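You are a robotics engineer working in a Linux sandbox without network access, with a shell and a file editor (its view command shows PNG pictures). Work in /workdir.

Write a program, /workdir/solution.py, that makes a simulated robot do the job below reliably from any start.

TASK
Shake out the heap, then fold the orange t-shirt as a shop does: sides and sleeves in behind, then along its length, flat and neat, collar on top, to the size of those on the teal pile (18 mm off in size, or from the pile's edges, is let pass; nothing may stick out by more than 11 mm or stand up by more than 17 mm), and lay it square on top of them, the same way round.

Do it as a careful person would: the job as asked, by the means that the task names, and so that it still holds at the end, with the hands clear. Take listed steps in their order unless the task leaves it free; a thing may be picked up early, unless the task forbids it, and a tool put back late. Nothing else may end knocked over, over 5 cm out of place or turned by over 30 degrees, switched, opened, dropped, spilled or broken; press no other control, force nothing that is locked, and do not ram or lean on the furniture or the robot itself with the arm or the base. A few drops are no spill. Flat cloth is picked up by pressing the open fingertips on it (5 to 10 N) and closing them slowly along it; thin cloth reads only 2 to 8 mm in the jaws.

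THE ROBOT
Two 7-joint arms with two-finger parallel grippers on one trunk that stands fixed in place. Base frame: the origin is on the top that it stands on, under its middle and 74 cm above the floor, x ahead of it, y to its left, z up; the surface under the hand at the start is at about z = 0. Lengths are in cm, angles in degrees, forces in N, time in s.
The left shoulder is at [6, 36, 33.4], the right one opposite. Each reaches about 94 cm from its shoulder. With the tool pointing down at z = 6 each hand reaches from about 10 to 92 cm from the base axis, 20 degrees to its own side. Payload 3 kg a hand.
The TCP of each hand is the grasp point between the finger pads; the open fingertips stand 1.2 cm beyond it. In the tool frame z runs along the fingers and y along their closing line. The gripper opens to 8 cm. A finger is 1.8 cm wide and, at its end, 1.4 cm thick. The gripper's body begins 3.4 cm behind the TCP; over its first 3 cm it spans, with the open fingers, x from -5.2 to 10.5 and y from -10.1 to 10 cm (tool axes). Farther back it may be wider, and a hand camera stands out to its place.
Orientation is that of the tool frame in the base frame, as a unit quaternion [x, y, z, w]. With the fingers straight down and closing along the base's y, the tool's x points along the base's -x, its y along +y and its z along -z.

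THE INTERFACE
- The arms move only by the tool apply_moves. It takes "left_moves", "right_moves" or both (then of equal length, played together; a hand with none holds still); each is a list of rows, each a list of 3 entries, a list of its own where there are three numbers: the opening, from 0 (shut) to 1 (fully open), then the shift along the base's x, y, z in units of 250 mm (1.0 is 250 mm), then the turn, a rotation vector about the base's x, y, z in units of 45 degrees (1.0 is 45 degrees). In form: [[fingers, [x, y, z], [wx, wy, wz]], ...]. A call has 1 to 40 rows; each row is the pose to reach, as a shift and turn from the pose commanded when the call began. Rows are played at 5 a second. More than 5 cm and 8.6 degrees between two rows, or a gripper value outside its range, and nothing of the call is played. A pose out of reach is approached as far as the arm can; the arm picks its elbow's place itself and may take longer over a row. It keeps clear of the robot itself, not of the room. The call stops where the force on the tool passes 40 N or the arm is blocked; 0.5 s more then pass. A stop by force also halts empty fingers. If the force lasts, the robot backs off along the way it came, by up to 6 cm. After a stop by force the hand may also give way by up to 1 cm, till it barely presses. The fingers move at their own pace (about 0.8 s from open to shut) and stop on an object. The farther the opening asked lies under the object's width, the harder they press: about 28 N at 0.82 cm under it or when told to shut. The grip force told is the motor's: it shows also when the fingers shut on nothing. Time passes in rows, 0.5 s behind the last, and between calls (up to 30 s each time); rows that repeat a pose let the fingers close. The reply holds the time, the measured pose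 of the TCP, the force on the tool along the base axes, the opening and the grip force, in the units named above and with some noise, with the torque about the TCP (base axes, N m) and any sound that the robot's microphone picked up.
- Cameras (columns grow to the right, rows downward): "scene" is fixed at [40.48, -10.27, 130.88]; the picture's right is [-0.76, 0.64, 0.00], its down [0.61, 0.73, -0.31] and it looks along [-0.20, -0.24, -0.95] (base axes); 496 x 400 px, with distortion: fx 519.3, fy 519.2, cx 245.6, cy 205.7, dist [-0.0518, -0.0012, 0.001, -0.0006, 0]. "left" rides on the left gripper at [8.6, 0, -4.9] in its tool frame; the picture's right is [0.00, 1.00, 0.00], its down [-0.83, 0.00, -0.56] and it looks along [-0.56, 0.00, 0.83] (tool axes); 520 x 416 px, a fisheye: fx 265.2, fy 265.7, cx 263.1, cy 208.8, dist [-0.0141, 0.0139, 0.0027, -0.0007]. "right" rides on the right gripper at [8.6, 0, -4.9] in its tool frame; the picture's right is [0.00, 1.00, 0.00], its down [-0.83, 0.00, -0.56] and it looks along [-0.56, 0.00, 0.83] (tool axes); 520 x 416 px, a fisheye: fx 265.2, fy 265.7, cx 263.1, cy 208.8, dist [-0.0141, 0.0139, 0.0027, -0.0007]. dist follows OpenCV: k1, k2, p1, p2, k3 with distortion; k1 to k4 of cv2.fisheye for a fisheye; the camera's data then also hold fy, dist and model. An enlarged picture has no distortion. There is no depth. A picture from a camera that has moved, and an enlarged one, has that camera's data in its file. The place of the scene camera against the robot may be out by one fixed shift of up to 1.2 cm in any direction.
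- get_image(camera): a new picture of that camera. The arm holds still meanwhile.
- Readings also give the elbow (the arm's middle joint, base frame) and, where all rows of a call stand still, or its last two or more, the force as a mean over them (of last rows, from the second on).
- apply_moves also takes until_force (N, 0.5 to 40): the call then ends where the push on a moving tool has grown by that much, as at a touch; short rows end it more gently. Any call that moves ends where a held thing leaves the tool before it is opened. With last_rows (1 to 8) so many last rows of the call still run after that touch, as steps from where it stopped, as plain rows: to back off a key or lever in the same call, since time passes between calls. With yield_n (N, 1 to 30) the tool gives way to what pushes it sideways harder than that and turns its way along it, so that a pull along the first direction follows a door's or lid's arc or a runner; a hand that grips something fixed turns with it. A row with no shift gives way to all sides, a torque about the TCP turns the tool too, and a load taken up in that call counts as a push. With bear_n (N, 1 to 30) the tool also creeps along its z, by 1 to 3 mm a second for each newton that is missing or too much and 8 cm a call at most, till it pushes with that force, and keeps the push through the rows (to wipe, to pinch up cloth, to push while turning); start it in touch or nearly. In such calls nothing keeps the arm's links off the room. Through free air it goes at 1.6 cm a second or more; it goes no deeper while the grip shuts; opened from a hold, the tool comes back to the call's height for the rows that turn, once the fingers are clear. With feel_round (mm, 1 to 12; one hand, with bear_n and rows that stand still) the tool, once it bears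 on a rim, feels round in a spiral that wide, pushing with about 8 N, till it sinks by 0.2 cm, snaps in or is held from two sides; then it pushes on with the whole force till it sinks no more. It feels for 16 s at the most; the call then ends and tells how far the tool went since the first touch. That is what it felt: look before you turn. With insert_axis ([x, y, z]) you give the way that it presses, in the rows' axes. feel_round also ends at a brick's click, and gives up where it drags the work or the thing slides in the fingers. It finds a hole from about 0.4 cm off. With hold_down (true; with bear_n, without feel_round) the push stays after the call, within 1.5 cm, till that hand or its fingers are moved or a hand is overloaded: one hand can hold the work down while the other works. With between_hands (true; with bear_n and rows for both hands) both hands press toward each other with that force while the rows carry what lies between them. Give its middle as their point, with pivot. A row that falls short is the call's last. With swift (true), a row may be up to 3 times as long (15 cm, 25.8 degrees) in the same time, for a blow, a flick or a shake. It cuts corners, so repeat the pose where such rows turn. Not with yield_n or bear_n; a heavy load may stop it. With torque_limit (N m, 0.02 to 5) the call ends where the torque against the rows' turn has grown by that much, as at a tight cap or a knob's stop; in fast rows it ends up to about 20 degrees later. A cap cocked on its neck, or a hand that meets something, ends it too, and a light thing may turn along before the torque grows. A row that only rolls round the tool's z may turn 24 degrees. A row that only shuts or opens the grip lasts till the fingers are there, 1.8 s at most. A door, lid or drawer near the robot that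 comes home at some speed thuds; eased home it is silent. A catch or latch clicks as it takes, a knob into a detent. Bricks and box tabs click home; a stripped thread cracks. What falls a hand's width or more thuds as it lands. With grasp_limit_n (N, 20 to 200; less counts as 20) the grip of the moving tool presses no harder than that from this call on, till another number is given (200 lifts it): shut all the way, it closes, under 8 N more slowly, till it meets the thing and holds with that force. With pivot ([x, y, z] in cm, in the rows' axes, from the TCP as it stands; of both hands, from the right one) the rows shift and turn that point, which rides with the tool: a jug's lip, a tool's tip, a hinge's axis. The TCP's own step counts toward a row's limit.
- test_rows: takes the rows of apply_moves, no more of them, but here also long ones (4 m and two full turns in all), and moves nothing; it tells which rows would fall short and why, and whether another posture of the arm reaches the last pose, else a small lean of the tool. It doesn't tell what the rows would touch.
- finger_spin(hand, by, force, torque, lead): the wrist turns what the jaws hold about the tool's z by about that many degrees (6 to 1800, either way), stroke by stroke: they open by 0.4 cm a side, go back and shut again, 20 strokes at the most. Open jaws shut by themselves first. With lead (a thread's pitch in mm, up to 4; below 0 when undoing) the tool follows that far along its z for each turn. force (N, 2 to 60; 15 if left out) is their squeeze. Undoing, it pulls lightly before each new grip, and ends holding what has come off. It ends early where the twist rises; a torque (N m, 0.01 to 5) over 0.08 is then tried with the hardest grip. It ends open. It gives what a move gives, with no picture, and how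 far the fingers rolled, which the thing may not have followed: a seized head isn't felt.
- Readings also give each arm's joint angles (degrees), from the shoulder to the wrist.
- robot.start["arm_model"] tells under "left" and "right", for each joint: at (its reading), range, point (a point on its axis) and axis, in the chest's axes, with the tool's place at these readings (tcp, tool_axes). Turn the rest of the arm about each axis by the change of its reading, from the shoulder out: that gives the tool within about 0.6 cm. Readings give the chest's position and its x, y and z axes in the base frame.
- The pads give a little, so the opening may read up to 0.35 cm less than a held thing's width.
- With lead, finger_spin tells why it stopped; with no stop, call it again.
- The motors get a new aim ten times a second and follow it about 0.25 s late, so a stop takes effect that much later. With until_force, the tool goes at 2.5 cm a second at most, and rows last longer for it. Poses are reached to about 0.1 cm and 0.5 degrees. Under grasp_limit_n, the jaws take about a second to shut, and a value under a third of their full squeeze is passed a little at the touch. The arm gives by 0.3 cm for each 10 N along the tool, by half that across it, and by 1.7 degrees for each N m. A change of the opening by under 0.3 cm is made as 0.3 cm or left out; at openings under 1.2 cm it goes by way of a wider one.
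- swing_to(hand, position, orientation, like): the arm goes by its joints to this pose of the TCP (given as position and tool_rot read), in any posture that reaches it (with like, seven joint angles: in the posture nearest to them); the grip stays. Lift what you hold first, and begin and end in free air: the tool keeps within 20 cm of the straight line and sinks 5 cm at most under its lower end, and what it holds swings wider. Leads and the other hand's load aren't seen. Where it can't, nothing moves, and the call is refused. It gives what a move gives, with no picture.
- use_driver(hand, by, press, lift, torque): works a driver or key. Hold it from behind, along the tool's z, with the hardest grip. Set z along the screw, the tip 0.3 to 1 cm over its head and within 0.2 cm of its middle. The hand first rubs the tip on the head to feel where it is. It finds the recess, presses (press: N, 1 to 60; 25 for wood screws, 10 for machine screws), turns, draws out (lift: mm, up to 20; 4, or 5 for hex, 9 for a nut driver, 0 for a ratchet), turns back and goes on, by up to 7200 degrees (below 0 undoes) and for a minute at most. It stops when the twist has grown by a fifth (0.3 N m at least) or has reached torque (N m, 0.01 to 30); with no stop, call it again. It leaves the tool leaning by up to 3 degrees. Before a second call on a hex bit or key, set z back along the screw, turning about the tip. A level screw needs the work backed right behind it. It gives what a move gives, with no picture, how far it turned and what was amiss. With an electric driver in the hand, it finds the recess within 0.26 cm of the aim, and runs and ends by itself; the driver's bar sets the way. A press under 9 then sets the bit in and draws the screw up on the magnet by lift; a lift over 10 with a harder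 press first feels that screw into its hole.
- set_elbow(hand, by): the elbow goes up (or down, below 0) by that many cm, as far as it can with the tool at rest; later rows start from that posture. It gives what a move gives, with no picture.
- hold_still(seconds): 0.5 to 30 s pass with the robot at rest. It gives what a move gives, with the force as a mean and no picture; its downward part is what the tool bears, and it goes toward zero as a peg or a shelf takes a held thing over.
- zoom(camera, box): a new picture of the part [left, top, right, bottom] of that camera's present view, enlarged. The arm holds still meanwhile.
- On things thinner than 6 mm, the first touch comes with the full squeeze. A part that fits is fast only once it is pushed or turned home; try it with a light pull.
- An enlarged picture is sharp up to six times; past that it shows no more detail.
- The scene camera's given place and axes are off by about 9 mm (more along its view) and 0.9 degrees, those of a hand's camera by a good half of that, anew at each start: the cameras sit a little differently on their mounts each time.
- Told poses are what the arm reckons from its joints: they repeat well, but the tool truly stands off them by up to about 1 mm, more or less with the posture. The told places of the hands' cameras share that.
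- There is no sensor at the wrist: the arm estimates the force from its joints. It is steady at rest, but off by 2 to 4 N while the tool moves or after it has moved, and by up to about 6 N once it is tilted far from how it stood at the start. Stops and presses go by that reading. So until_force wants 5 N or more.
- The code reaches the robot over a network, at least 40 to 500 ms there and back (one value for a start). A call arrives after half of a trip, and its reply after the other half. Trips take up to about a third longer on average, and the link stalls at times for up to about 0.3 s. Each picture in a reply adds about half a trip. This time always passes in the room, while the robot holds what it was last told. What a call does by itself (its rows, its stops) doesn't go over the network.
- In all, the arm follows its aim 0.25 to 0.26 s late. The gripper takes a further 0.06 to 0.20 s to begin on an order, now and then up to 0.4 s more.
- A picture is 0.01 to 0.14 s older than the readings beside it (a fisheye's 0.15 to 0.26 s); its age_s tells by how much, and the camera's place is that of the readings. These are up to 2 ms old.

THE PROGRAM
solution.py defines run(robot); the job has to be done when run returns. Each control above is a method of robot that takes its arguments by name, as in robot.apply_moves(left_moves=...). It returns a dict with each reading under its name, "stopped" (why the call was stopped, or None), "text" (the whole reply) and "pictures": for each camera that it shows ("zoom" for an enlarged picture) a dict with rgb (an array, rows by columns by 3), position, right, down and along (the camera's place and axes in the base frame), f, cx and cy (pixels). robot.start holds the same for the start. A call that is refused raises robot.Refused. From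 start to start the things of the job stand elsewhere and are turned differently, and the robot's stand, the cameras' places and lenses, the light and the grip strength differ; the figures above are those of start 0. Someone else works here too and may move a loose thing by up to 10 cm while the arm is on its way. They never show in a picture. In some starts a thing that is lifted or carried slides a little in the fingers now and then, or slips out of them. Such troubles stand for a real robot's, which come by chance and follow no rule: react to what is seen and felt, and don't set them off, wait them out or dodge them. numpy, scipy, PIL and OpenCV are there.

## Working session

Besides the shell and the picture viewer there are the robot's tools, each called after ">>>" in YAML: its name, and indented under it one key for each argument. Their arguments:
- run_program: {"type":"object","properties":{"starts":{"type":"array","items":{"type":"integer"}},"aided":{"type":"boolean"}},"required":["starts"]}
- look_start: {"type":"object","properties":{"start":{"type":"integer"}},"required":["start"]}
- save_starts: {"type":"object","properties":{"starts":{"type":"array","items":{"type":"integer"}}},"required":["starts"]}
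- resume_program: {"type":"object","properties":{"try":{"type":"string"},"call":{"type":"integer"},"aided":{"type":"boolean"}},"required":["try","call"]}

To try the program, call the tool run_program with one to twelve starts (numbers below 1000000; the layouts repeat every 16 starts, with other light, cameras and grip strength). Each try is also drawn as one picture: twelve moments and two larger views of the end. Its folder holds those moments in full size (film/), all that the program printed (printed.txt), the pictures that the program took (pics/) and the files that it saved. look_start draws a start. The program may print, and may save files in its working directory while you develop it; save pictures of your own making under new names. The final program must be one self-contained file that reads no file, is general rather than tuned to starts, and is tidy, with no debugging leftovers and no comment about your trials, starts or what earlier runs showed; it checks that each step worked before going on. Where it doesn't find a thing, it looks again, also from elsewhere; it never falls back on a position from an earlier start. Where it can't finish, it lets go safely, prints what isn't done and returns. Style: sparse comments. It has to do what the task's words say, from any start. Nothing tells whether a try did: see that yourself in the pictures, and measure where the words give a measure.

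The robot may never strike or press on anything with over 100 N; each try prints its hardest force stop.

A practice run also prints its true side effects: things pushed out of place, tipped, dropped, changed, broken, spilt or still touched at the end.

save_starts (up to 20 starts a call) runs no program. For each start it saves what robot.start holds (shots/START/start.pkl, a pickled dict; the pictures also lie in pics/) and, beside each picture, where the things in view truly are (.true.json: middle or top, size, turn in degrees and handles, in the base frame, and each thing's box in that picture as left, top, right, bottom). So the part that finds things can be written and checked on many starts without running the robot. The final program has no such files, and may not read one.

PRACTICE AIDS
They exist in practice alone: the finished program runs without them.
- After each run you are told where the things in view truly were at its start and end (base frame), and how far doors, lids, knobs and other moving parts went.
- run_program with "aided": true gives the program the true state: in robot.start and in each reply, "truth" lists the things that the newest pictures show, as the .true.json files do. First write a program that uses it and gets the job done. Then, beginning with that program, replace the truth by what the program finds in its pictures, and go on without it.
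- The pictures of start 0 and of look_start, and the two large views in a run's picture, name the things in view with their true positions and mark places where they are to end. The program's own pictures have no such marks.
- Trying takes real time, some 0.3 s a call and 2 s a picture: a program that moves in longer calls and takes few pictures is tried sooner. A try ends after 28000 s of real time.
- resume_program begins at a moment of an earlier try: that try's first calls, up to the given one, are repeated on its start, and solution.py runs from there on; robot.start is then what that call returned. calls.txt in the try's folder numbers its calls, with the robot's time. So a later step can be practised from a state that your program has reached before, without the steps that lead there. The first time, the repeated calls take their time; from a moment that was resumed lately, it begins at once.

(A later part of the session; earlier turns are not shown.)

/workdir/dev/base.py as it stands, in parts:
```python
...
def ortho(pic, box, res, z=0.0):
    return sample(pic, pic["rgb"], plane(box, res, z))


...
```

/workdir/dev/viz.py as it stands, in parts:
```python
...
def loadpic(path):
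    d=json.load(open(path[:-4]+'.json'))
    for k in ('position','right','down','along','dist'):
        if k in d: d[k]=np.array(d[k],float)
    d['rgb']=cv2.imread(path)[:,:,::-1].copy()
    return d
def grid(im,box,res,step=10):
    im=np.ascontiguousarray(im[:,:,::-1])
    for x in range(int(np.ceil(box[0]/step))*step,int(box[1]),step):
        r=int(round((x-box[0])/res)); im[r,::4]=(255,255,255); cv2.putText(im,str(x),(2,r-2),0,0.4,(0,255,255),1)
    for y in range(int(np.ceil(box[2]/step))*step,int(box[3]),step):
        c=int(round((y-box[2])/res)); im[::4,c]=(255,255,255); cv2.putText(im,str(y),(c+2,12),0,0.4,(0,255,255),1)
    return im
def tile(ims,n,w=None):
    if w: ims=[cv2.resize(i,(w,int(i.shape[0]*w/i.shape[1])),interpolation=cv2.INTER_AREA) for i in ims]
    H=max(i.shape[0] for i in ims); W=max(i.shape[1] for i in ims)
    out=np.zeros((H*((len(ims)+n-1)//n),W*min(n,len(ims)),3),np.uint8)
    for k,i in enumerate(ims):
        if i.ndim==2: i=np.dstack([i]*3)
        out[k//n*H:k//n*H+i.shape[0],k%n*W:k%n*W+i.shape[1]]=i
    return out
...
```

```bash
cd /workdir; cat dev/looks.py dev/show.sh dev/sheet.py; ls runs/016_start19 runs/016_start19/pics | head -150; cat runs/016_start19/log.txt
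```

```text
import sys; sys.path.insert(0,'/workdir/dev')
from sheet import *
run=sys.argv[1]; starts=sys.argv[2].split(','); n=int(sys.argv[3]) if len(sys.argv)>3 else 6; last=len(sys.argv)>4
ims=[]; B=(10,60,0,68); res=0.27 if n>4 else 0.2
for s in starts:
    row=[]
    for p in sorted(glob.glob(f'/workdir/runs/{run}_start{s}/pics/*_left.png'))[1:]:
        pic=loadpic(p)
        if pic['position'][2]>45 and abs(pic['position'][1]-33)<3 and int(os.path.basename(p)[:3])>4:
            im=grid(ortho(pic,B,res,0.5),B,res)
            im=np.clip(im*(105/max(40,np.median(im[im>8]))*0.9),0,255).astype(np.uint8).copy()
            cv2.putText(im,s+':'+os.path.basename(p)[:3],(30,im.shape[0]-5),0,0.45,(255,255,255),1); row.append(im)
    row=row[-n:] if last else row[:n]
    ims+=row+[np.zeros((10,10,3),np.uint8)]*(n-len(row))
cv2.imwrite('/workdir/pics/a.png',tile(ims,n))
#!/bin/bash
# usage: show.sh RUN [grep-pattern]
for d in /workdir/runs/$1_start*; do echo "== $(basename $d)"; grep -E "${2:-.}" $d/log.txt | sed 's/out of reach, approached as far as the arm can//g; s/the arm would meet the other arm/MEET/g; s/real [0-9]* //; s/, /,/g' | cut -c1-${3:-260}; done
import sys; sys.path.insert(0,'/workdir/dev')
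from viz import *
def sheet(paths,n=3,B=(5,62,-32,76),res=0.25,out='/workdir/pics/a.png',z=0.4):
    ims=[]
    for p in paths:
        pic=loadpic(p)
        if 'zoom' in p or 'scene' in p or pic['along'][2]>-0.6:
            im=pic['rgb'][:,:,::-1]; H=int((B[1]-B[0])/res); im=cv2.resize(im,(im.shape[1]*H//im.shape[0],H),interpolation=cv2.INTER_AREA)
        else: im=grid(ortho(pic,B,res,z),B,res)
        im=np.clip(im*(105/max(40,np.median(im[im>8]))*0.8),0,255).astype(np.uint8).copy()
        cv2.putText(im,p.split('runs/')[1].replace('/pics/',' ')[:-4],(30,im.shape[0]-5),0,0.45,(255,255,255),1); ims.append(im)
    cv2.imwrite(out,tile(ims,n))
if __name__=='__main__':
    sheet([p for a in sys.argv[1:] for p in sorted(glob.glob('/workdir/runs/'+a))])
runs/016_start19:
calls.txt
film
film.png
log.txt
pics
printed.txt
solution.py

runs/016_start19/pics:
000_left.json
000_left.png
000_right.json
000_right.png
000_scene.json
000_scene.png
002_left.json
002_left.png
003_right.json
003_right.png
014_left.json
014_left.png
018_left.json
018_left.png
032_left.json
032_left.png
047_left.json
047_left.png
048_zoom.json
048_zoom.png
062_left.json
062_left.png
063_left.json
063_left.png
065_right.json
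065_right.png
V {'taut': 1.0, 'hem_in': 1.0, 'hem_yaw': 90, 'opening': 0.5, 'force': 7, 'sleeve_in': 2.5, 'lift': 8, 'short': 5, 'bite': 2.5, 'beyond': 1.0, 'inset': 3.8, 'roll': 15, 'feel': 0, 'drop': 4.2}
   truth [[26.6, -38.1, 0.3], [28.3, -46.6, 2.0], [16.1, -47.0, 0.1], [33.9, -40.0, 0.1], [21.4, -54.7, 0.3]] open 0.17 top 13.2
   truth [[26.6, -38.1, 0.3], [28.3, -46.6, 2.0], [16.1, -47.0, 0.1], [33.9, -40.0, 0.1], [21.4, -54.7, 0.3]] open 0.17 top 13.2
front 52.6 pile left -3.8
tip [35.1, -39.8]
pinch 0.50 7 real 80 sim 14.1 L [44.0, 33.0, 48.0] 8.0 [0.5, 0.2, 0.2] R [35.1, -39.8, 1.5] 0.34 [-0.6, 0.0, 4.1] 
   truth [[41.9, 20.2, 28.4], [32.0, 17.4, 11.1], [38.1, 17.6, 13.2], [37.9, 20.2, 63.0], [45.8, 23.2, 36.9]] open 0.11 top 66.0
length 53.6
   truth [[40.8, 18.2, 0.6], [34.6, 32.4, 0.2], [39.2, 29.7, 0.1], [37.4, 5.8, 26.5], [41.4, 8.9, 1.2]] open 0.24 top 29.4
tail [35.3, 31.8] [34.9, 30.1]
pinch 0.55 7 real 303 sim 41.8 L [34.9, 30.2, 1.7] 0.36 [-0.4, -0.5, 12.6] R [37.9, 6.0, 29.3] 0.32 [-0.5, -0.4, -0.8] 
spread real 339 sim 45.8 L [40.0, 62.1, 44.8] 0.34 [0.0, -1.8, 0.4] R [39.9, 11.0, 44.6] 0.32 [-0.1, -2.3, -2.1] 
diagonal real 386 sim 51.7 L [23.0, 60.6, 3.1] 0.34 [0.3, -0.8, 1.7] R [16.4, 12.0, 2.9] 0.32 [0.9, -1.0, -0.9] 
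   truth [[38.2, 36.3, 0.7], [22.7, 62.9, 0.2], [52.4, 43.3, 0.5], [17.8, 13.2, 0.4], [42.7, 17.7, 0.2]] open 0.67 top 3.1
lie [26.8, 34.1, 131.7, 1.0, 0.0, -5.4, -8.2] miss 0.05
side 1 [28.5, 11.8] [37.2, 36.7] [8.5]
side -1 [49.4, 30.4] [23.1, 60.1] [11.5]
open grips [49.4, 30.4] [22.2, 61.2] [-14.0, 5.8] {'right': (np.float64(41.67075752551037), -7), 'left': (np.float64(-100.0), -5)}
pinch 0.50 7 real 455 sim 71.4 L [22.2, 61.2, 1.5] 0.25 [0.4, -0.7, 5.0] R [49.4, 30.6, 1.6] 0.42 [-2.6, -1.1, 6.9] 
span 38.53
lifted real 463 sim 72.8 L [22.2, 61.2, 6.4] 0.25 [0.8, -1.0, -0.9] R [49.3, 30.4, 6.2] 0.42 [-0.8, -1.3, -1.8] 
spread real 486 sim 76.2 L [49.0, 59.3, 46.0] 0.25 [-0.4, -1.1, -0.1] R [49.1, 20.8, 46.1] 0.4 [-1.3, 0.5, -1.3] 
laid real 535 sim 83.9 L [20.5, 59.3, 2.8] 0.25 [0.1, -0.2, 0.8] R [20.6, 20.8, 2.8] 0.4 [0.1, 0.2, 0.1] 
    joints [-40.4, 10.7, -13.7, 167.2, 13.4, 15.8, -137.1] [60.0, 37.3, 14.6, 116.7, -19.3, 28.3, 89.2]
   truth [[42.7, 58.7, 0.2], [20.5, 60.1, 0.6], [32.4, 24.6, 1.2], [52.1, 25.3, 1.4], [28.5, 14.1, 0.2]] open 0.69 top 3.5
open [30.0, 35.5, 87.4, 1.0, -0.0] miss 0.06
neck [34.0, 12.7] [-5.3, 0.7] corner [45.3, 58.9] [-14.4, 48.3]
flip grips [38.9, 16.2] [38.9, 57.0] {'right': (np.float64(89.91620575879662), 0), 'left': (np.float64(-0.08379424120341383), 0)}
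pinch 0.50 7 real 591 sim 102.8 L [39.0, 57.0, 1.5] 0.4 [-0.2, -1.9, 6.8] R [38.9, 16.2, 1.5] 0.44 [-0.3, -0.6, 7.1] 
span 39.8
lifted real 598 sim 104.1 L [38.9, 57.0, 6.3] 0.4 [0.9, 0.4, 0.5] R [39.0, 16.2, 6.4] 0.42 [-1.0, -3.1, -0.6] 
spread real 616 sim 107.0 L [49.0, 59.3, 43.0] 0.4 [0.4, -0.5, 1.2] R [49.0, 19.4, 42.9] 0.42 [0.0, -0.7, 0.7] 
laid real 660 sim 113.5 L [21.0, 58.9, 2.8] 0.4 [0.8, -0.7, 0.0] R [15.5, 19.5, 2.8] 0.42 [1.0, -2.1, -0.4] 
    joints [-66.9, 10.3, 8.1, 167.3, -7.4, 15.9, -58.6] [78.9, 33.5, 1.2, 122.5, -2.5, 23.8, -0.9]
   truth [[27.1, 60.7, 0.7], [39.0, 62.3, 0.6], [44.6, 29.0, 0.1], [30.1, 25.7, 1.6], [22.7, 16.3, 0.2]] open 0.59 top 4.0
SETBACK the shirt's outline is not as expected
   truth [[27.1, 60.7, 0.7], [39.0, 62.3, 0.6], [44.6, 29.0, 0.1], [30.1, 25.7, 1.6], [22.7, 16.3, 0.2]] open 0.59 top 4.0
   truth [[27.1, 60.7, 0.7], [39.0, 62.3, 0.6], [44.6, 29.0, 0.1], [30.1, 25.7, 1.6], [22.7, 16.3, 0.2]] open 0.59 top 4.0
```

View /workdir/start0/pics/000_scene.png

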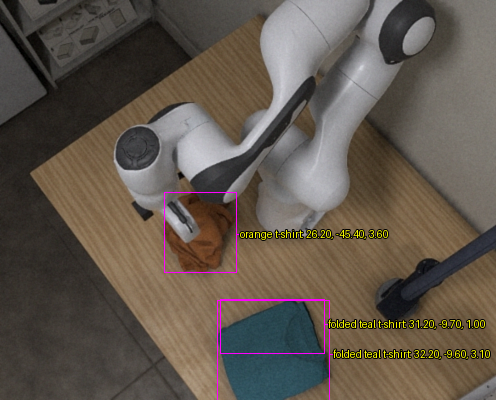

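```bash
cd /workdir; python dev/looks.py 016 19,25 4; cat runs/016_start25/log.txt | cut -c1-230
```

```text
V {'taut': 2.0, 'hem_in': 1.0, 'hem_yaw': 90, 'opening': 0.5, 'force': 7, 'sleeve_in': 2.5, 'lift': 8, 'short': 5, 'bite': 2.5, 'beyond': 1.0, 'inset': 3.8, 'roll': 15, 'feel': 0, 'drop': 4.2}
   truth [[26.6, -38.1, 0.3], [28.3, -46.6, 2.0], [16.1, -47.0, 0.1], [33.9, -40.0, 0.1], [21.4, -54.7, 0.3]] open 0.17 top 13.2
   truth [[26.6, -38.1, 0.3], [28.3, -46.6, 2.0], [16.1, -47.0, 0.1], [33.9, -40.0, 0.1], [21.4, -54.7, 0.3]] open 0.17 top 13.2
front 51.8 pile left 4.2
tip [34.3, -40.2]
pinch 0.50 7 real 71 sim 13.5 L [44.0, 33.1, 48.0] 8.0 [0.9, 1.2, 0.3] R [34.3, -40.2, 1.6] 0.4 [-0.8, 1.8, 7.3] 
   truth [[42.6, 16.9, 31.6], [31.9, 20.2, 14.1], [36.6, 18.4, 16.2], [38.3, 20.6, 64.4], [45.9, 19.5, 38.4]] open 0.1 top 66.2
length 52.2
   truth [[42.4, 14.3, 0.7], [34.6, 31.5, 0.2], [36.9, 26.8, 0.1], [38.0, 6.2, 26.4], [42.3, 5.8, 2.2]] open 0.21 top 27.8
tail [33.1, 31.1] [32.7, 29.4]
pinch 0.55 7 real 264 sim 37.7 L [32.7, 29.6, 1.8] 0.4 [-0.6, -0.8, 4.8] R [38.0, 6.0, 28.1] 0.37 [1.4, 0.1, -0.5] 
spread real 298 sim 41.6 L [40.0, 62.0, 44.8] 0.4 [1.1, -3.3, -1.1] R [40.0, 10.9, 44.9] 0.34 [-1.0, 1.3, 0.2] 
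diagonal real 346 sim 47.3 L [23.0, 60.5, 3.0] 0.4 [2.2, -1.1, 0.0] R [16.5, 12.0, 3.1] 0.34 [0.4, 2.1, -0.5] 
   truth [[34.6, 39.8, 1.1], [23.5, 59.9, 0.2], [42.7, 44.7, 0.1], [17.1, 12.2, 0.8], [41.8, 18.7, 0.2]] open 0.62 top 3.0
lie [12.5, 34.1, 186.3, 1.0, 0.0, -2.1, 5.0] miss 0.14
side 1 [31.9, 22.2] [41.3, 14.8] [-7.5]
side -1 [28.8, 50.1] [46.8, 44.3] [0.0]
pinch 0.50 7 real 415 sim 65.9 L [44.0, 33.0, 47.8] 8.0 [-0.9, 2.9, 0.4] R [27.6, 12.6, 1.5] 0.28 [-0.7, 0.3, 7.2] 
   truth [[33.7, 14.2, 23.6], [38.6, 26.2, 11.3], [39.1, 18.4, 23.8], [36.9, 15.5, 57.1], [40.6, 16.0, 51.6]] open 0.11 top 65.8
length 58.8
   truth [[34.3, 15.9, 0.4], [35.8, 34.0, 0.9], [36.6, 17.3, 0.1], [35.3, 2.1, 25.1], [39.4, 2.7, 19.5]] open 0.26 top 34.2
tail [36.9, 33.1] [37.4, 31.3]
pinch 0.55 7 real 522 sim 86.5 L [37.4, 31.4, 1.5] 0.4 [1.2, -0.4, 6.3] R [38.0, 5.9, 34.5] 0.28 [0.3, 0.1, 0.6] 
spread real 544 sim 90.4 L [39.9, 62.0, 44.8] 0.4 [0.5, -0.6, 0.0] R [39.9, 10.9, 44.8] 0.28 [-0.4, 1.1, -0.2] 
diagonal real 577 sim 96.0 L [22.9, 60.4, 3.0] 0.4 [1.5, 1.4, 0.9] R [16.5, 12.0, 3.0] 0.28 [0.6, 0.3, -0.6] 
   truth [[44.6, 42.6, 0.2], [22.6, 62.8, 0.8], [49.4, 37.2, 0.8], [25.5, 12.1, 1.1], [30.8, 15.7, 0.5]] open 0.54 top 3.2
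lie [20.1, 35.4, 118.3, 1.0, 0.0, -7.7, -1.5] miss 0.06
side 1 [16.4, 13.3] [42.8, 41.0] [-2.4000000953674316]
side -1 [40.8, 26.4] [22.7, 61.4] [6.800000190734863]
open grips [40.8, 26.4] [22.0, 61.6] [-14.0, 5.8] {'right': (np.float64(28.266873822713777), 0), 'left': (np.float64(-100.0), -4)}
pinch 0.50 7 real 651 sim 117.0 L [22.0, 61.5, 1.4] 0.34 [-0.3, 0.9, 7.1] R [40.8, 26.4, 1.5] 0.4 [-1.5, 0.7, 7.3] 
span 38.67
lifted real 660 sim 118.3 L [21.9, 61.5, 6.2] 0.31 [1.6, -0.1, -0.1] R [40.7, 26.3, 6.2] 0.4 [-1.0, 1.9, -0.8] 
spread real 686 sim 121.7 L [49.1, 59.4, 46.0] 0.31 [0.6, -0.8, -1.4] R [49.0, 20.8, 45.9] 0.4 [-1.1, 0.1, 0.5] 
laid real 740 sim 129.1 L [20.5, 59.5, 2.8] 0.31 [2.2, 0.2, 1.2] R [20.6, 20.8, 2.8] 0.37 [0.9, -1.1, 0.0] 
    joints [-18.2, 13.2, -31.1, 165.9, 29.8, 17.9, -148.9] [52.8, 38.9, 21.4, 116.2, -27.8, 29.8, 94.4]
   truth [[47.4, 56.7, 0.2], [20.7, 60.2, 0.5], [31.1, 25.4, 1.4], [51.6, 23.1, 0.8], [27.1, 13.9, 0.2]] open 0.72 top 3.3
open [29.0, 35.5, 80.5, 1.0, -0.0] miss 0.03
neck [31.9, 11.7] [-7.0, 0.5] corner [48.6, 55.9] [-16.1, 47.3]
flip grips [37.2, 14.7] [42.2, 56.0] {'right': (np.float64(83.01011983824671), 0), 'left': (np.float64(-6.98988016175328), 0)}
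pinch 0.50 7 real 802 sim 147.5 L [42.3, 56.0, 1.4] 0.28 [0.4, -1.3, 6.7] R [37.3, 14.7, 1.5] 0.37 [-0.3, 0.7, 6.9] 
span 41.58
lifted real 812 sim 149.4 L [42.2, 56.0, 6.0] 0.28 [0.7, 0.4, 0.0] R [37.3, 14.7, 6.3] 0.37 [0.7, 0.7, -0.8] 
spread real 829 sim 152.3 L [49.0, 61.1, 43.0] 0.28 [-0.8, 1.3, -0.4] R [49.0, 19.6, 42.9] 0.37 [1.4, 0.0, -2.0] 
laid real 863 sim 158.7 L [21.0, 60.7, 2.9] 0.25 [2.2, 1.3, 1.6] R [15.4, 19.6, 2.8] 0.37 [1.2, 0.7, 1.2] 
    joints [-41.5, 11.5, -12.2, 166.9, 16.5, 11.3, -77.3] [70.2, 34.1, 9.1, 122.1, -11.8, 24.5, 5.7]
   truth [[30.9, 60.6, 0.7], [39.4, 57.2, 0.2], [40.9, 25.7, 0.3], [31.0, 23.7, 2.3], [22.7, 15.0, 0.3]] open 0.63 top 3.4
SETBACK the shirt's outline is not as expected
   truth [[30.9, 60.6, 0.7], [39.4, 57.2, 0.2], [40.9, 25.7, 0.3], [31.0, 23.7, 2.3], [22.7, 15.0, 0.3]] open 0.63 top 3.4
   truth [[30.9, 60.6, 0.7], [39.4, 57.2, 0.2], [40.9, 25.7, 0.3], [31.0, 23.7, 2.3], [22.7, 15.0, 0.3]] open 0.63 top 3.4
```

View /workdir/pics/a.png

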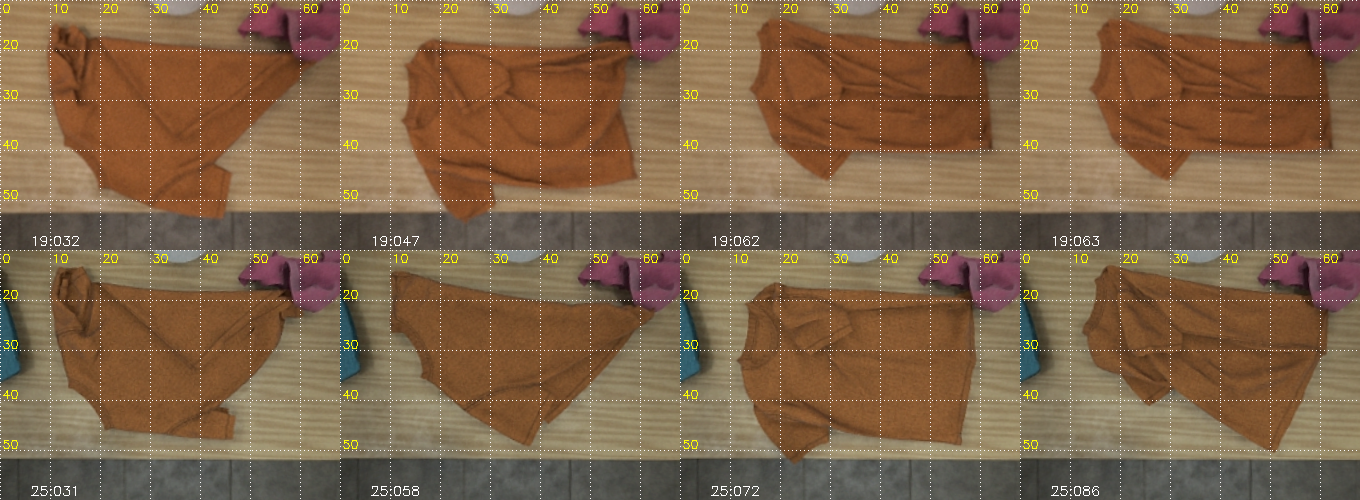

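View /workdir/runs/016_start19/film.png

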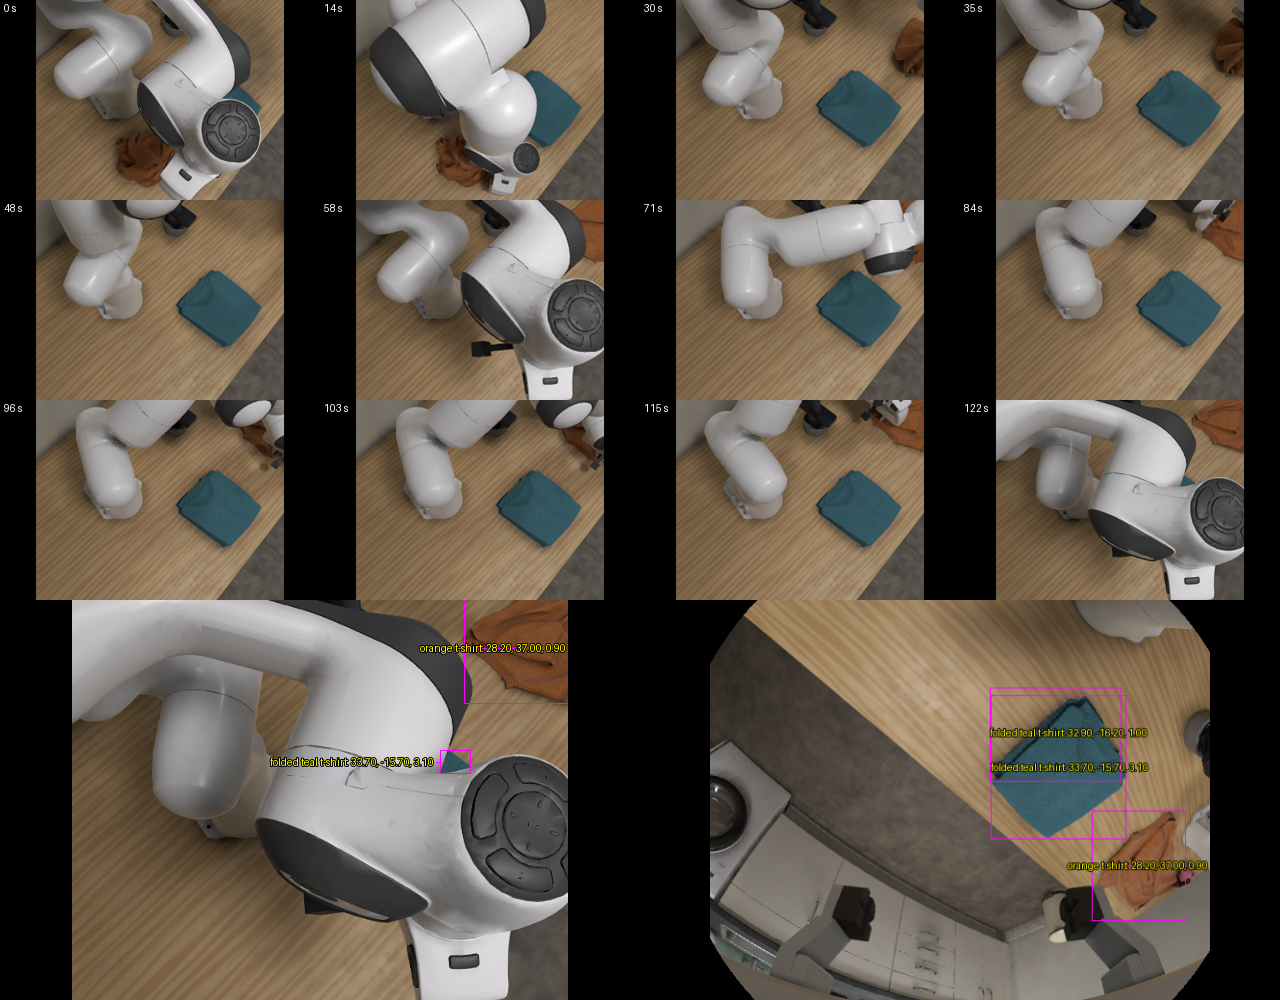

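```bash
cd /workdir; cat dev/viz.py; python - <<'E'
import sys; sys.path.insert(0,'dev')
from viz import *
ims=[]
for s in (19,25):
    pic=loadpic(f'runs/016_start{s}/pics/003_right.png')
    B=(10,42,-62,-30)
    im=grid(ortho(pic,B,0.06,2.0),B,0.06)
    ims.append(np.clip(im*1.5,0,255).astype(np.uint8))
cv2.imwrite('pics/a.png',tile(ims,2))
E
python - <<'E'
import json
d=json.load(open('/workdir/shots/0/pics/000_scene.true.json')) if __import__('os').path.exists('/workdir/shots/0/pics/000_scene.true.json') else None
print(json.dumps(d)[:1500])
E
which gcc g++ cc clang; python -c "import numba" ; python -c "import mujoco"; nproc
```

```text
import sys; sys.path.insert(0,'/workdir/dev')
import numpy as np, cv2, json, pickle, glob, os
from base import project, ortho
def loadpic(path):
    d=json.load(open(path[:-4]+'.json'))
    for k in ('position','right','down','along','dist'):
        if k in d: d[k]=np.array(d[k],float)
    d['rgb']=cv2.imread(path)[:,:,::-1].copy()
    return d
def grid(im,box,res,step=10):
    im=np.ascontiguousarray(im[:,:,::-1])
    for x in range(int(np.ceil(box[0]/step))*step,int(box[1]),step):
        r=int(round((x-box[0])/res)); im[r,::4]=(255,255,255); cv2.putText(im,str(x),(2,r-2),0,0.4,(0,255,255),1)
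    for y in range(int(np.ceil(box[2]/step))*step,int(box[3]),step):
        c=int(round((y-box[2])/res)); im[::4,c]=(255,255,255); cv2.putText(im,str(y),(c+2,12),0,0.4,(0,255,255),1)
    return im
def tile(ims,n,w=None):
    if w: ims=[cv2.resize(i,(w,int(i.shape[0]*w/i.shape[1])),interpolation=cv2.INTER_AREA) for i in ims]
    H=max(i.shape[0] for i in ims); W=max(i.shape[1] for i in ims)
    out=np.zeros((H*((len(ims)+n-1)//n),W*min(n,len(ims)),3),np.uint8)
    for k,i in enumerate(ims):
        if i.ndim==2: i=np.dstack([i]*3)
        out[k//n*H:k//n*H+i.shape[0],k%n*W:k%n*W+i.shape[1]]=i
    return out
def load_code(*names):
    ns={}
    for n in names: exec(open(f'/workdir/dev/{n}.py').read(),ns)
    import types; return types.SimpleNamespace(**ns)
def draw_lie(S,im,lie,box,res,col=(0,255,0)):
    C=S.CUT; pts=np.vstack([np.linspace(a,b,20) for a,b in zip(C,np.roll(C,-1,0))])
    xy=lie.place(pts); px=np.c_[(xy[:,1]-box[2])/res,(xy[:,0]-box[0])/res]
    cv2.polylines(im,[np.round(px).astype(np.int32)],True,col,1)
    return im
{"time_s": 0.0, "things": [{"name": "orange t-shirt", "centre": [26.2, -45.4, 3.6], "corners": [[36.2, -39.1, 1.0], [28.7, -34.8, 1.2], [14.8, -46.4, 0.5], [23.2, -55.2, 0.2]], "top_z": 13.2, "own_corners": [[26.6, -38.1, 0.3], [28.3, -46.6, 2.0], [16.1, -47.0, 0.1], [33.9, -40.0, 0.1]], "lies_open": 0.17, "neck": [21.4, -54.7, 0.3], "box": [164, 192, 236, 272]}, {"name": "folded teal t-shirt", "centre": [32.2, -9.6, 3.1], "size": [21.5, 24.4, 2.1], "yaw": 72.0, "tilt": 0, "foot_top_z": [2.1, 4.1], "box": [217, 300, 329, 411]}, {"name": "folded teal t-shirt", "centre": [31.2, -9.7, 1.0], "size": [21.5, 24.4, 2.1], "yaw": 69.0, "tilt": 0, "foot_top_z": [-0.2, 2.2], "box": [220, 299, 324, 353]}]}
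2which: no gcc in (/usr/local/sbin:/usr/local/bin:/usr/sbin:/usr/bin:/sbin:/bin)
which: no g++ in (/usr/local/sbin:/usr/local/bin:/usr/sbin:/usr/bin:/sbin:/bin)
which: no cc in (/usr/local/sbin:/usr/local/bin:/usr/sbin:/usr/bin:/sbin:/bin)
which: no clang in (/usr/local/sbin:/usr/local/bin:/usr/sbin:/usr/bin:/sbin:/bin)
Traceback (most recent call last):
  File "<string>", line 1, in <module>
    import numba
ModuleNotFoundError: No module named 'numba'
```

View /workdir/pics/a.png

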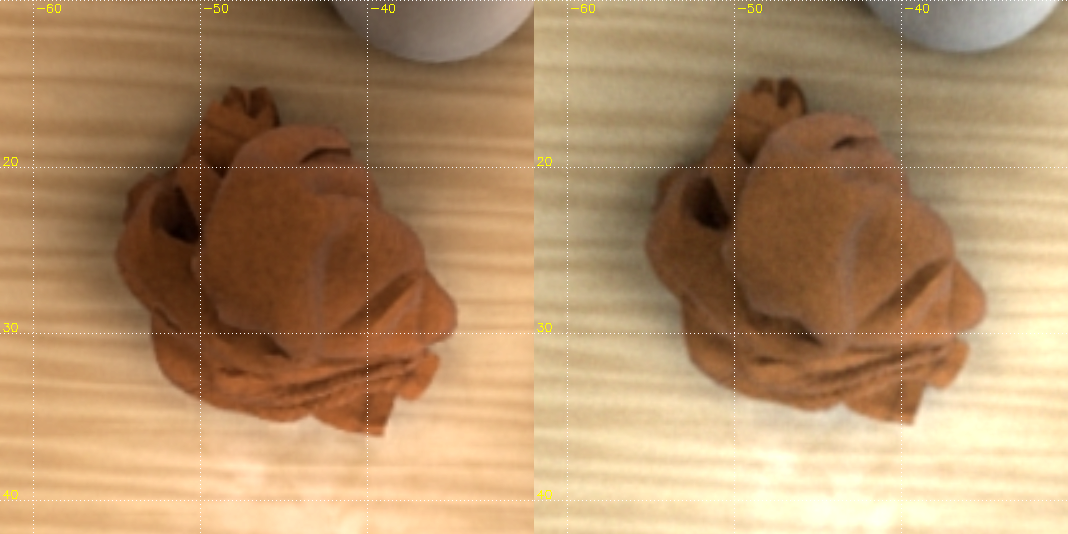

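```bash
cd /workdir; python dev/looks.py 014 4,6,11 4; dev/show.sh 014 "pinch|flip grips|inner edge|strip|truth" 210 | awk '/== 014_start(4|6|11)$/{p=1;print;next} /==/{p=0} p' | awk '/==/{print;n=0} /flip grips/{n=1} n'
```

```text
== 014_start11
flip grips [53.4,19.6] [48.2,52.3] {'right': (np.float64(98.90606983137405),0),'left': (np.float64(8.90606983137404),0)}
pinch 0.80 11 sim 103.9 L [48.4,52.3,1.4] 0.39 11.4 R [53.3,19.7,1.5] 0.23 10.9  
   truth [[22.1,49.4,2.4],[45.5,59.5,1.0],[35.8,30.9,0.1],[21.4,15.6,2.0],[42.3,12.0,0.2]] open 0.73 top 3.2
inner edge [17.3,36.5] 95.71 sleeve [48.9,29.8] 30.81 hem [45.5,56.2] 30.02
pinch 0.45 7 sim 134.8 L [45.3,56.2,1.5] 0.35 6.7 R [48.9,29.8,1.6] 0.23 7.1  
   truth [[23.3,49.5,1.6],[25.6,57.2,1.3],[36.1,30.9,0.1],[22.7,15.9,1.9],[41.4,16.8,0.3]] open 0.46 top 4.1
strip widths 21.87 16.2 length 48.41 heading 98.01 ends [31.6,9.5] [24.8,57.4]
   truth [[34.8,48.4,1.8],[38.4,55.6,1.3],[44.3,28.3,0.1],[30.2,15.0,1.9],[49.1,13.9,0.2]] open 0.46 top 3.6
== 014_start4
flip grips [53.3,16.0] [46.9,53.1] {'right': (np.float64(99.86474241651885),0),'left': (np.float64(-80.13525758348115),0)}
pinch 0.60 11 sim 97.0 L [46.9,53.0,1.5] 0.54 11.2 R [53.4,16.0,1.5] 0.0 10.9  
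pinch 0.75 11 sim 103.1 L [46.9,53.0,1.5] 0.37 8.1 R [53.2,15.9,1.4] 0.2 11.0  
   truth [[27.8,53.8,0.8],[43.4,58.0,0.2],[34.6,27.2,0.1],[26.4,16.3,3.7],[33.5,12.0,0.2]] open 0.67 top 5.3
inner edge [19.3,36.6] 85.58 sleeve [49.4,31.0] 30.37 hem [44.6,57.1] 23.65
pinch 0.45 7 sim 133.6 L [44.6,57.1,1.5] 0.26 7.3 R [49.3,31.2,1.6] 0.24 7.0  
   truth [[28.4,54.0,0.6],[37.2,58.5,1.6],[35.9,27.4,0.1],[28.0,16.7,3.5],[35.8,13.4,0.2]] open 0.49 top 5.0
strip widths 20.98 18.24 length 47.12 heading 88.09 ends [29.5,13.3] [31.0,60.4]
   truth [[35.3,47.7,0.6],[43.7,51.8,0.9],[43.9,21.0,0.1],[35.6,10.7,3.5],[43.2,7.2,0.2]] open 0.49 top 5.1
== 014_start6
flip grips [53.5,21.9] [48.4,55.2] {'right': (np.float64(98.7094829386348),0),'left': (np.float64(8.709482938634768),0)}
pinch 0.45 7 sim 99.9 L [48.5,55.2,1.4] 0.85 6.7 R [53.4,21.8,1.5] 0.0 7.1  ['stops so far: 1,the hardest at 40 N']
pinch 0.60 7 sim 110.0 L [48.5,55.2,1.4] 0.85 6.6 R [53.5,21.9,1.5] 0.22 7.1  ['stops so far: 1,the hardest at 40 N']
   truth [[26.5,52.7,0.6],[41.8,61.3,0.3],[33.6,30.7,0.2],[24.1,22.9,1.6],[37.2,15.0,0.2]] open 0.68 top 4.0
inner edge [18.7,39.1] 87.14 sleeve [48.9,29.9] 30.61 hem [42.6,59.3] 22.91
pinch 0.45 7 sim 136.1 L [42.5,59.3,1.5] 0.32 4.3 R [48.7,29.8,1.6] 0.23 7.2  ['stops so far: 1,the hardest at 40 N']
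   truth [[27.5,53.1,0.6],[36.0,60.6,1.3],[35.4,31.1,0.1],[25.3,23.3,1.5],[38.2,16.6,2.3]] open 0.47 top 4.6
strip widths 19.85 17.85 length 46.01 heading 88.57 ends [28.7,15.2] [29.8,61.2]
   truth [[35.8,47.4,0.6],[44.2,54.8,1.2],[44.2,25.4,0.1],[34.2,17.8,1.5],[47.2,11.1,1.1]] open 0.46 top 4.0
```

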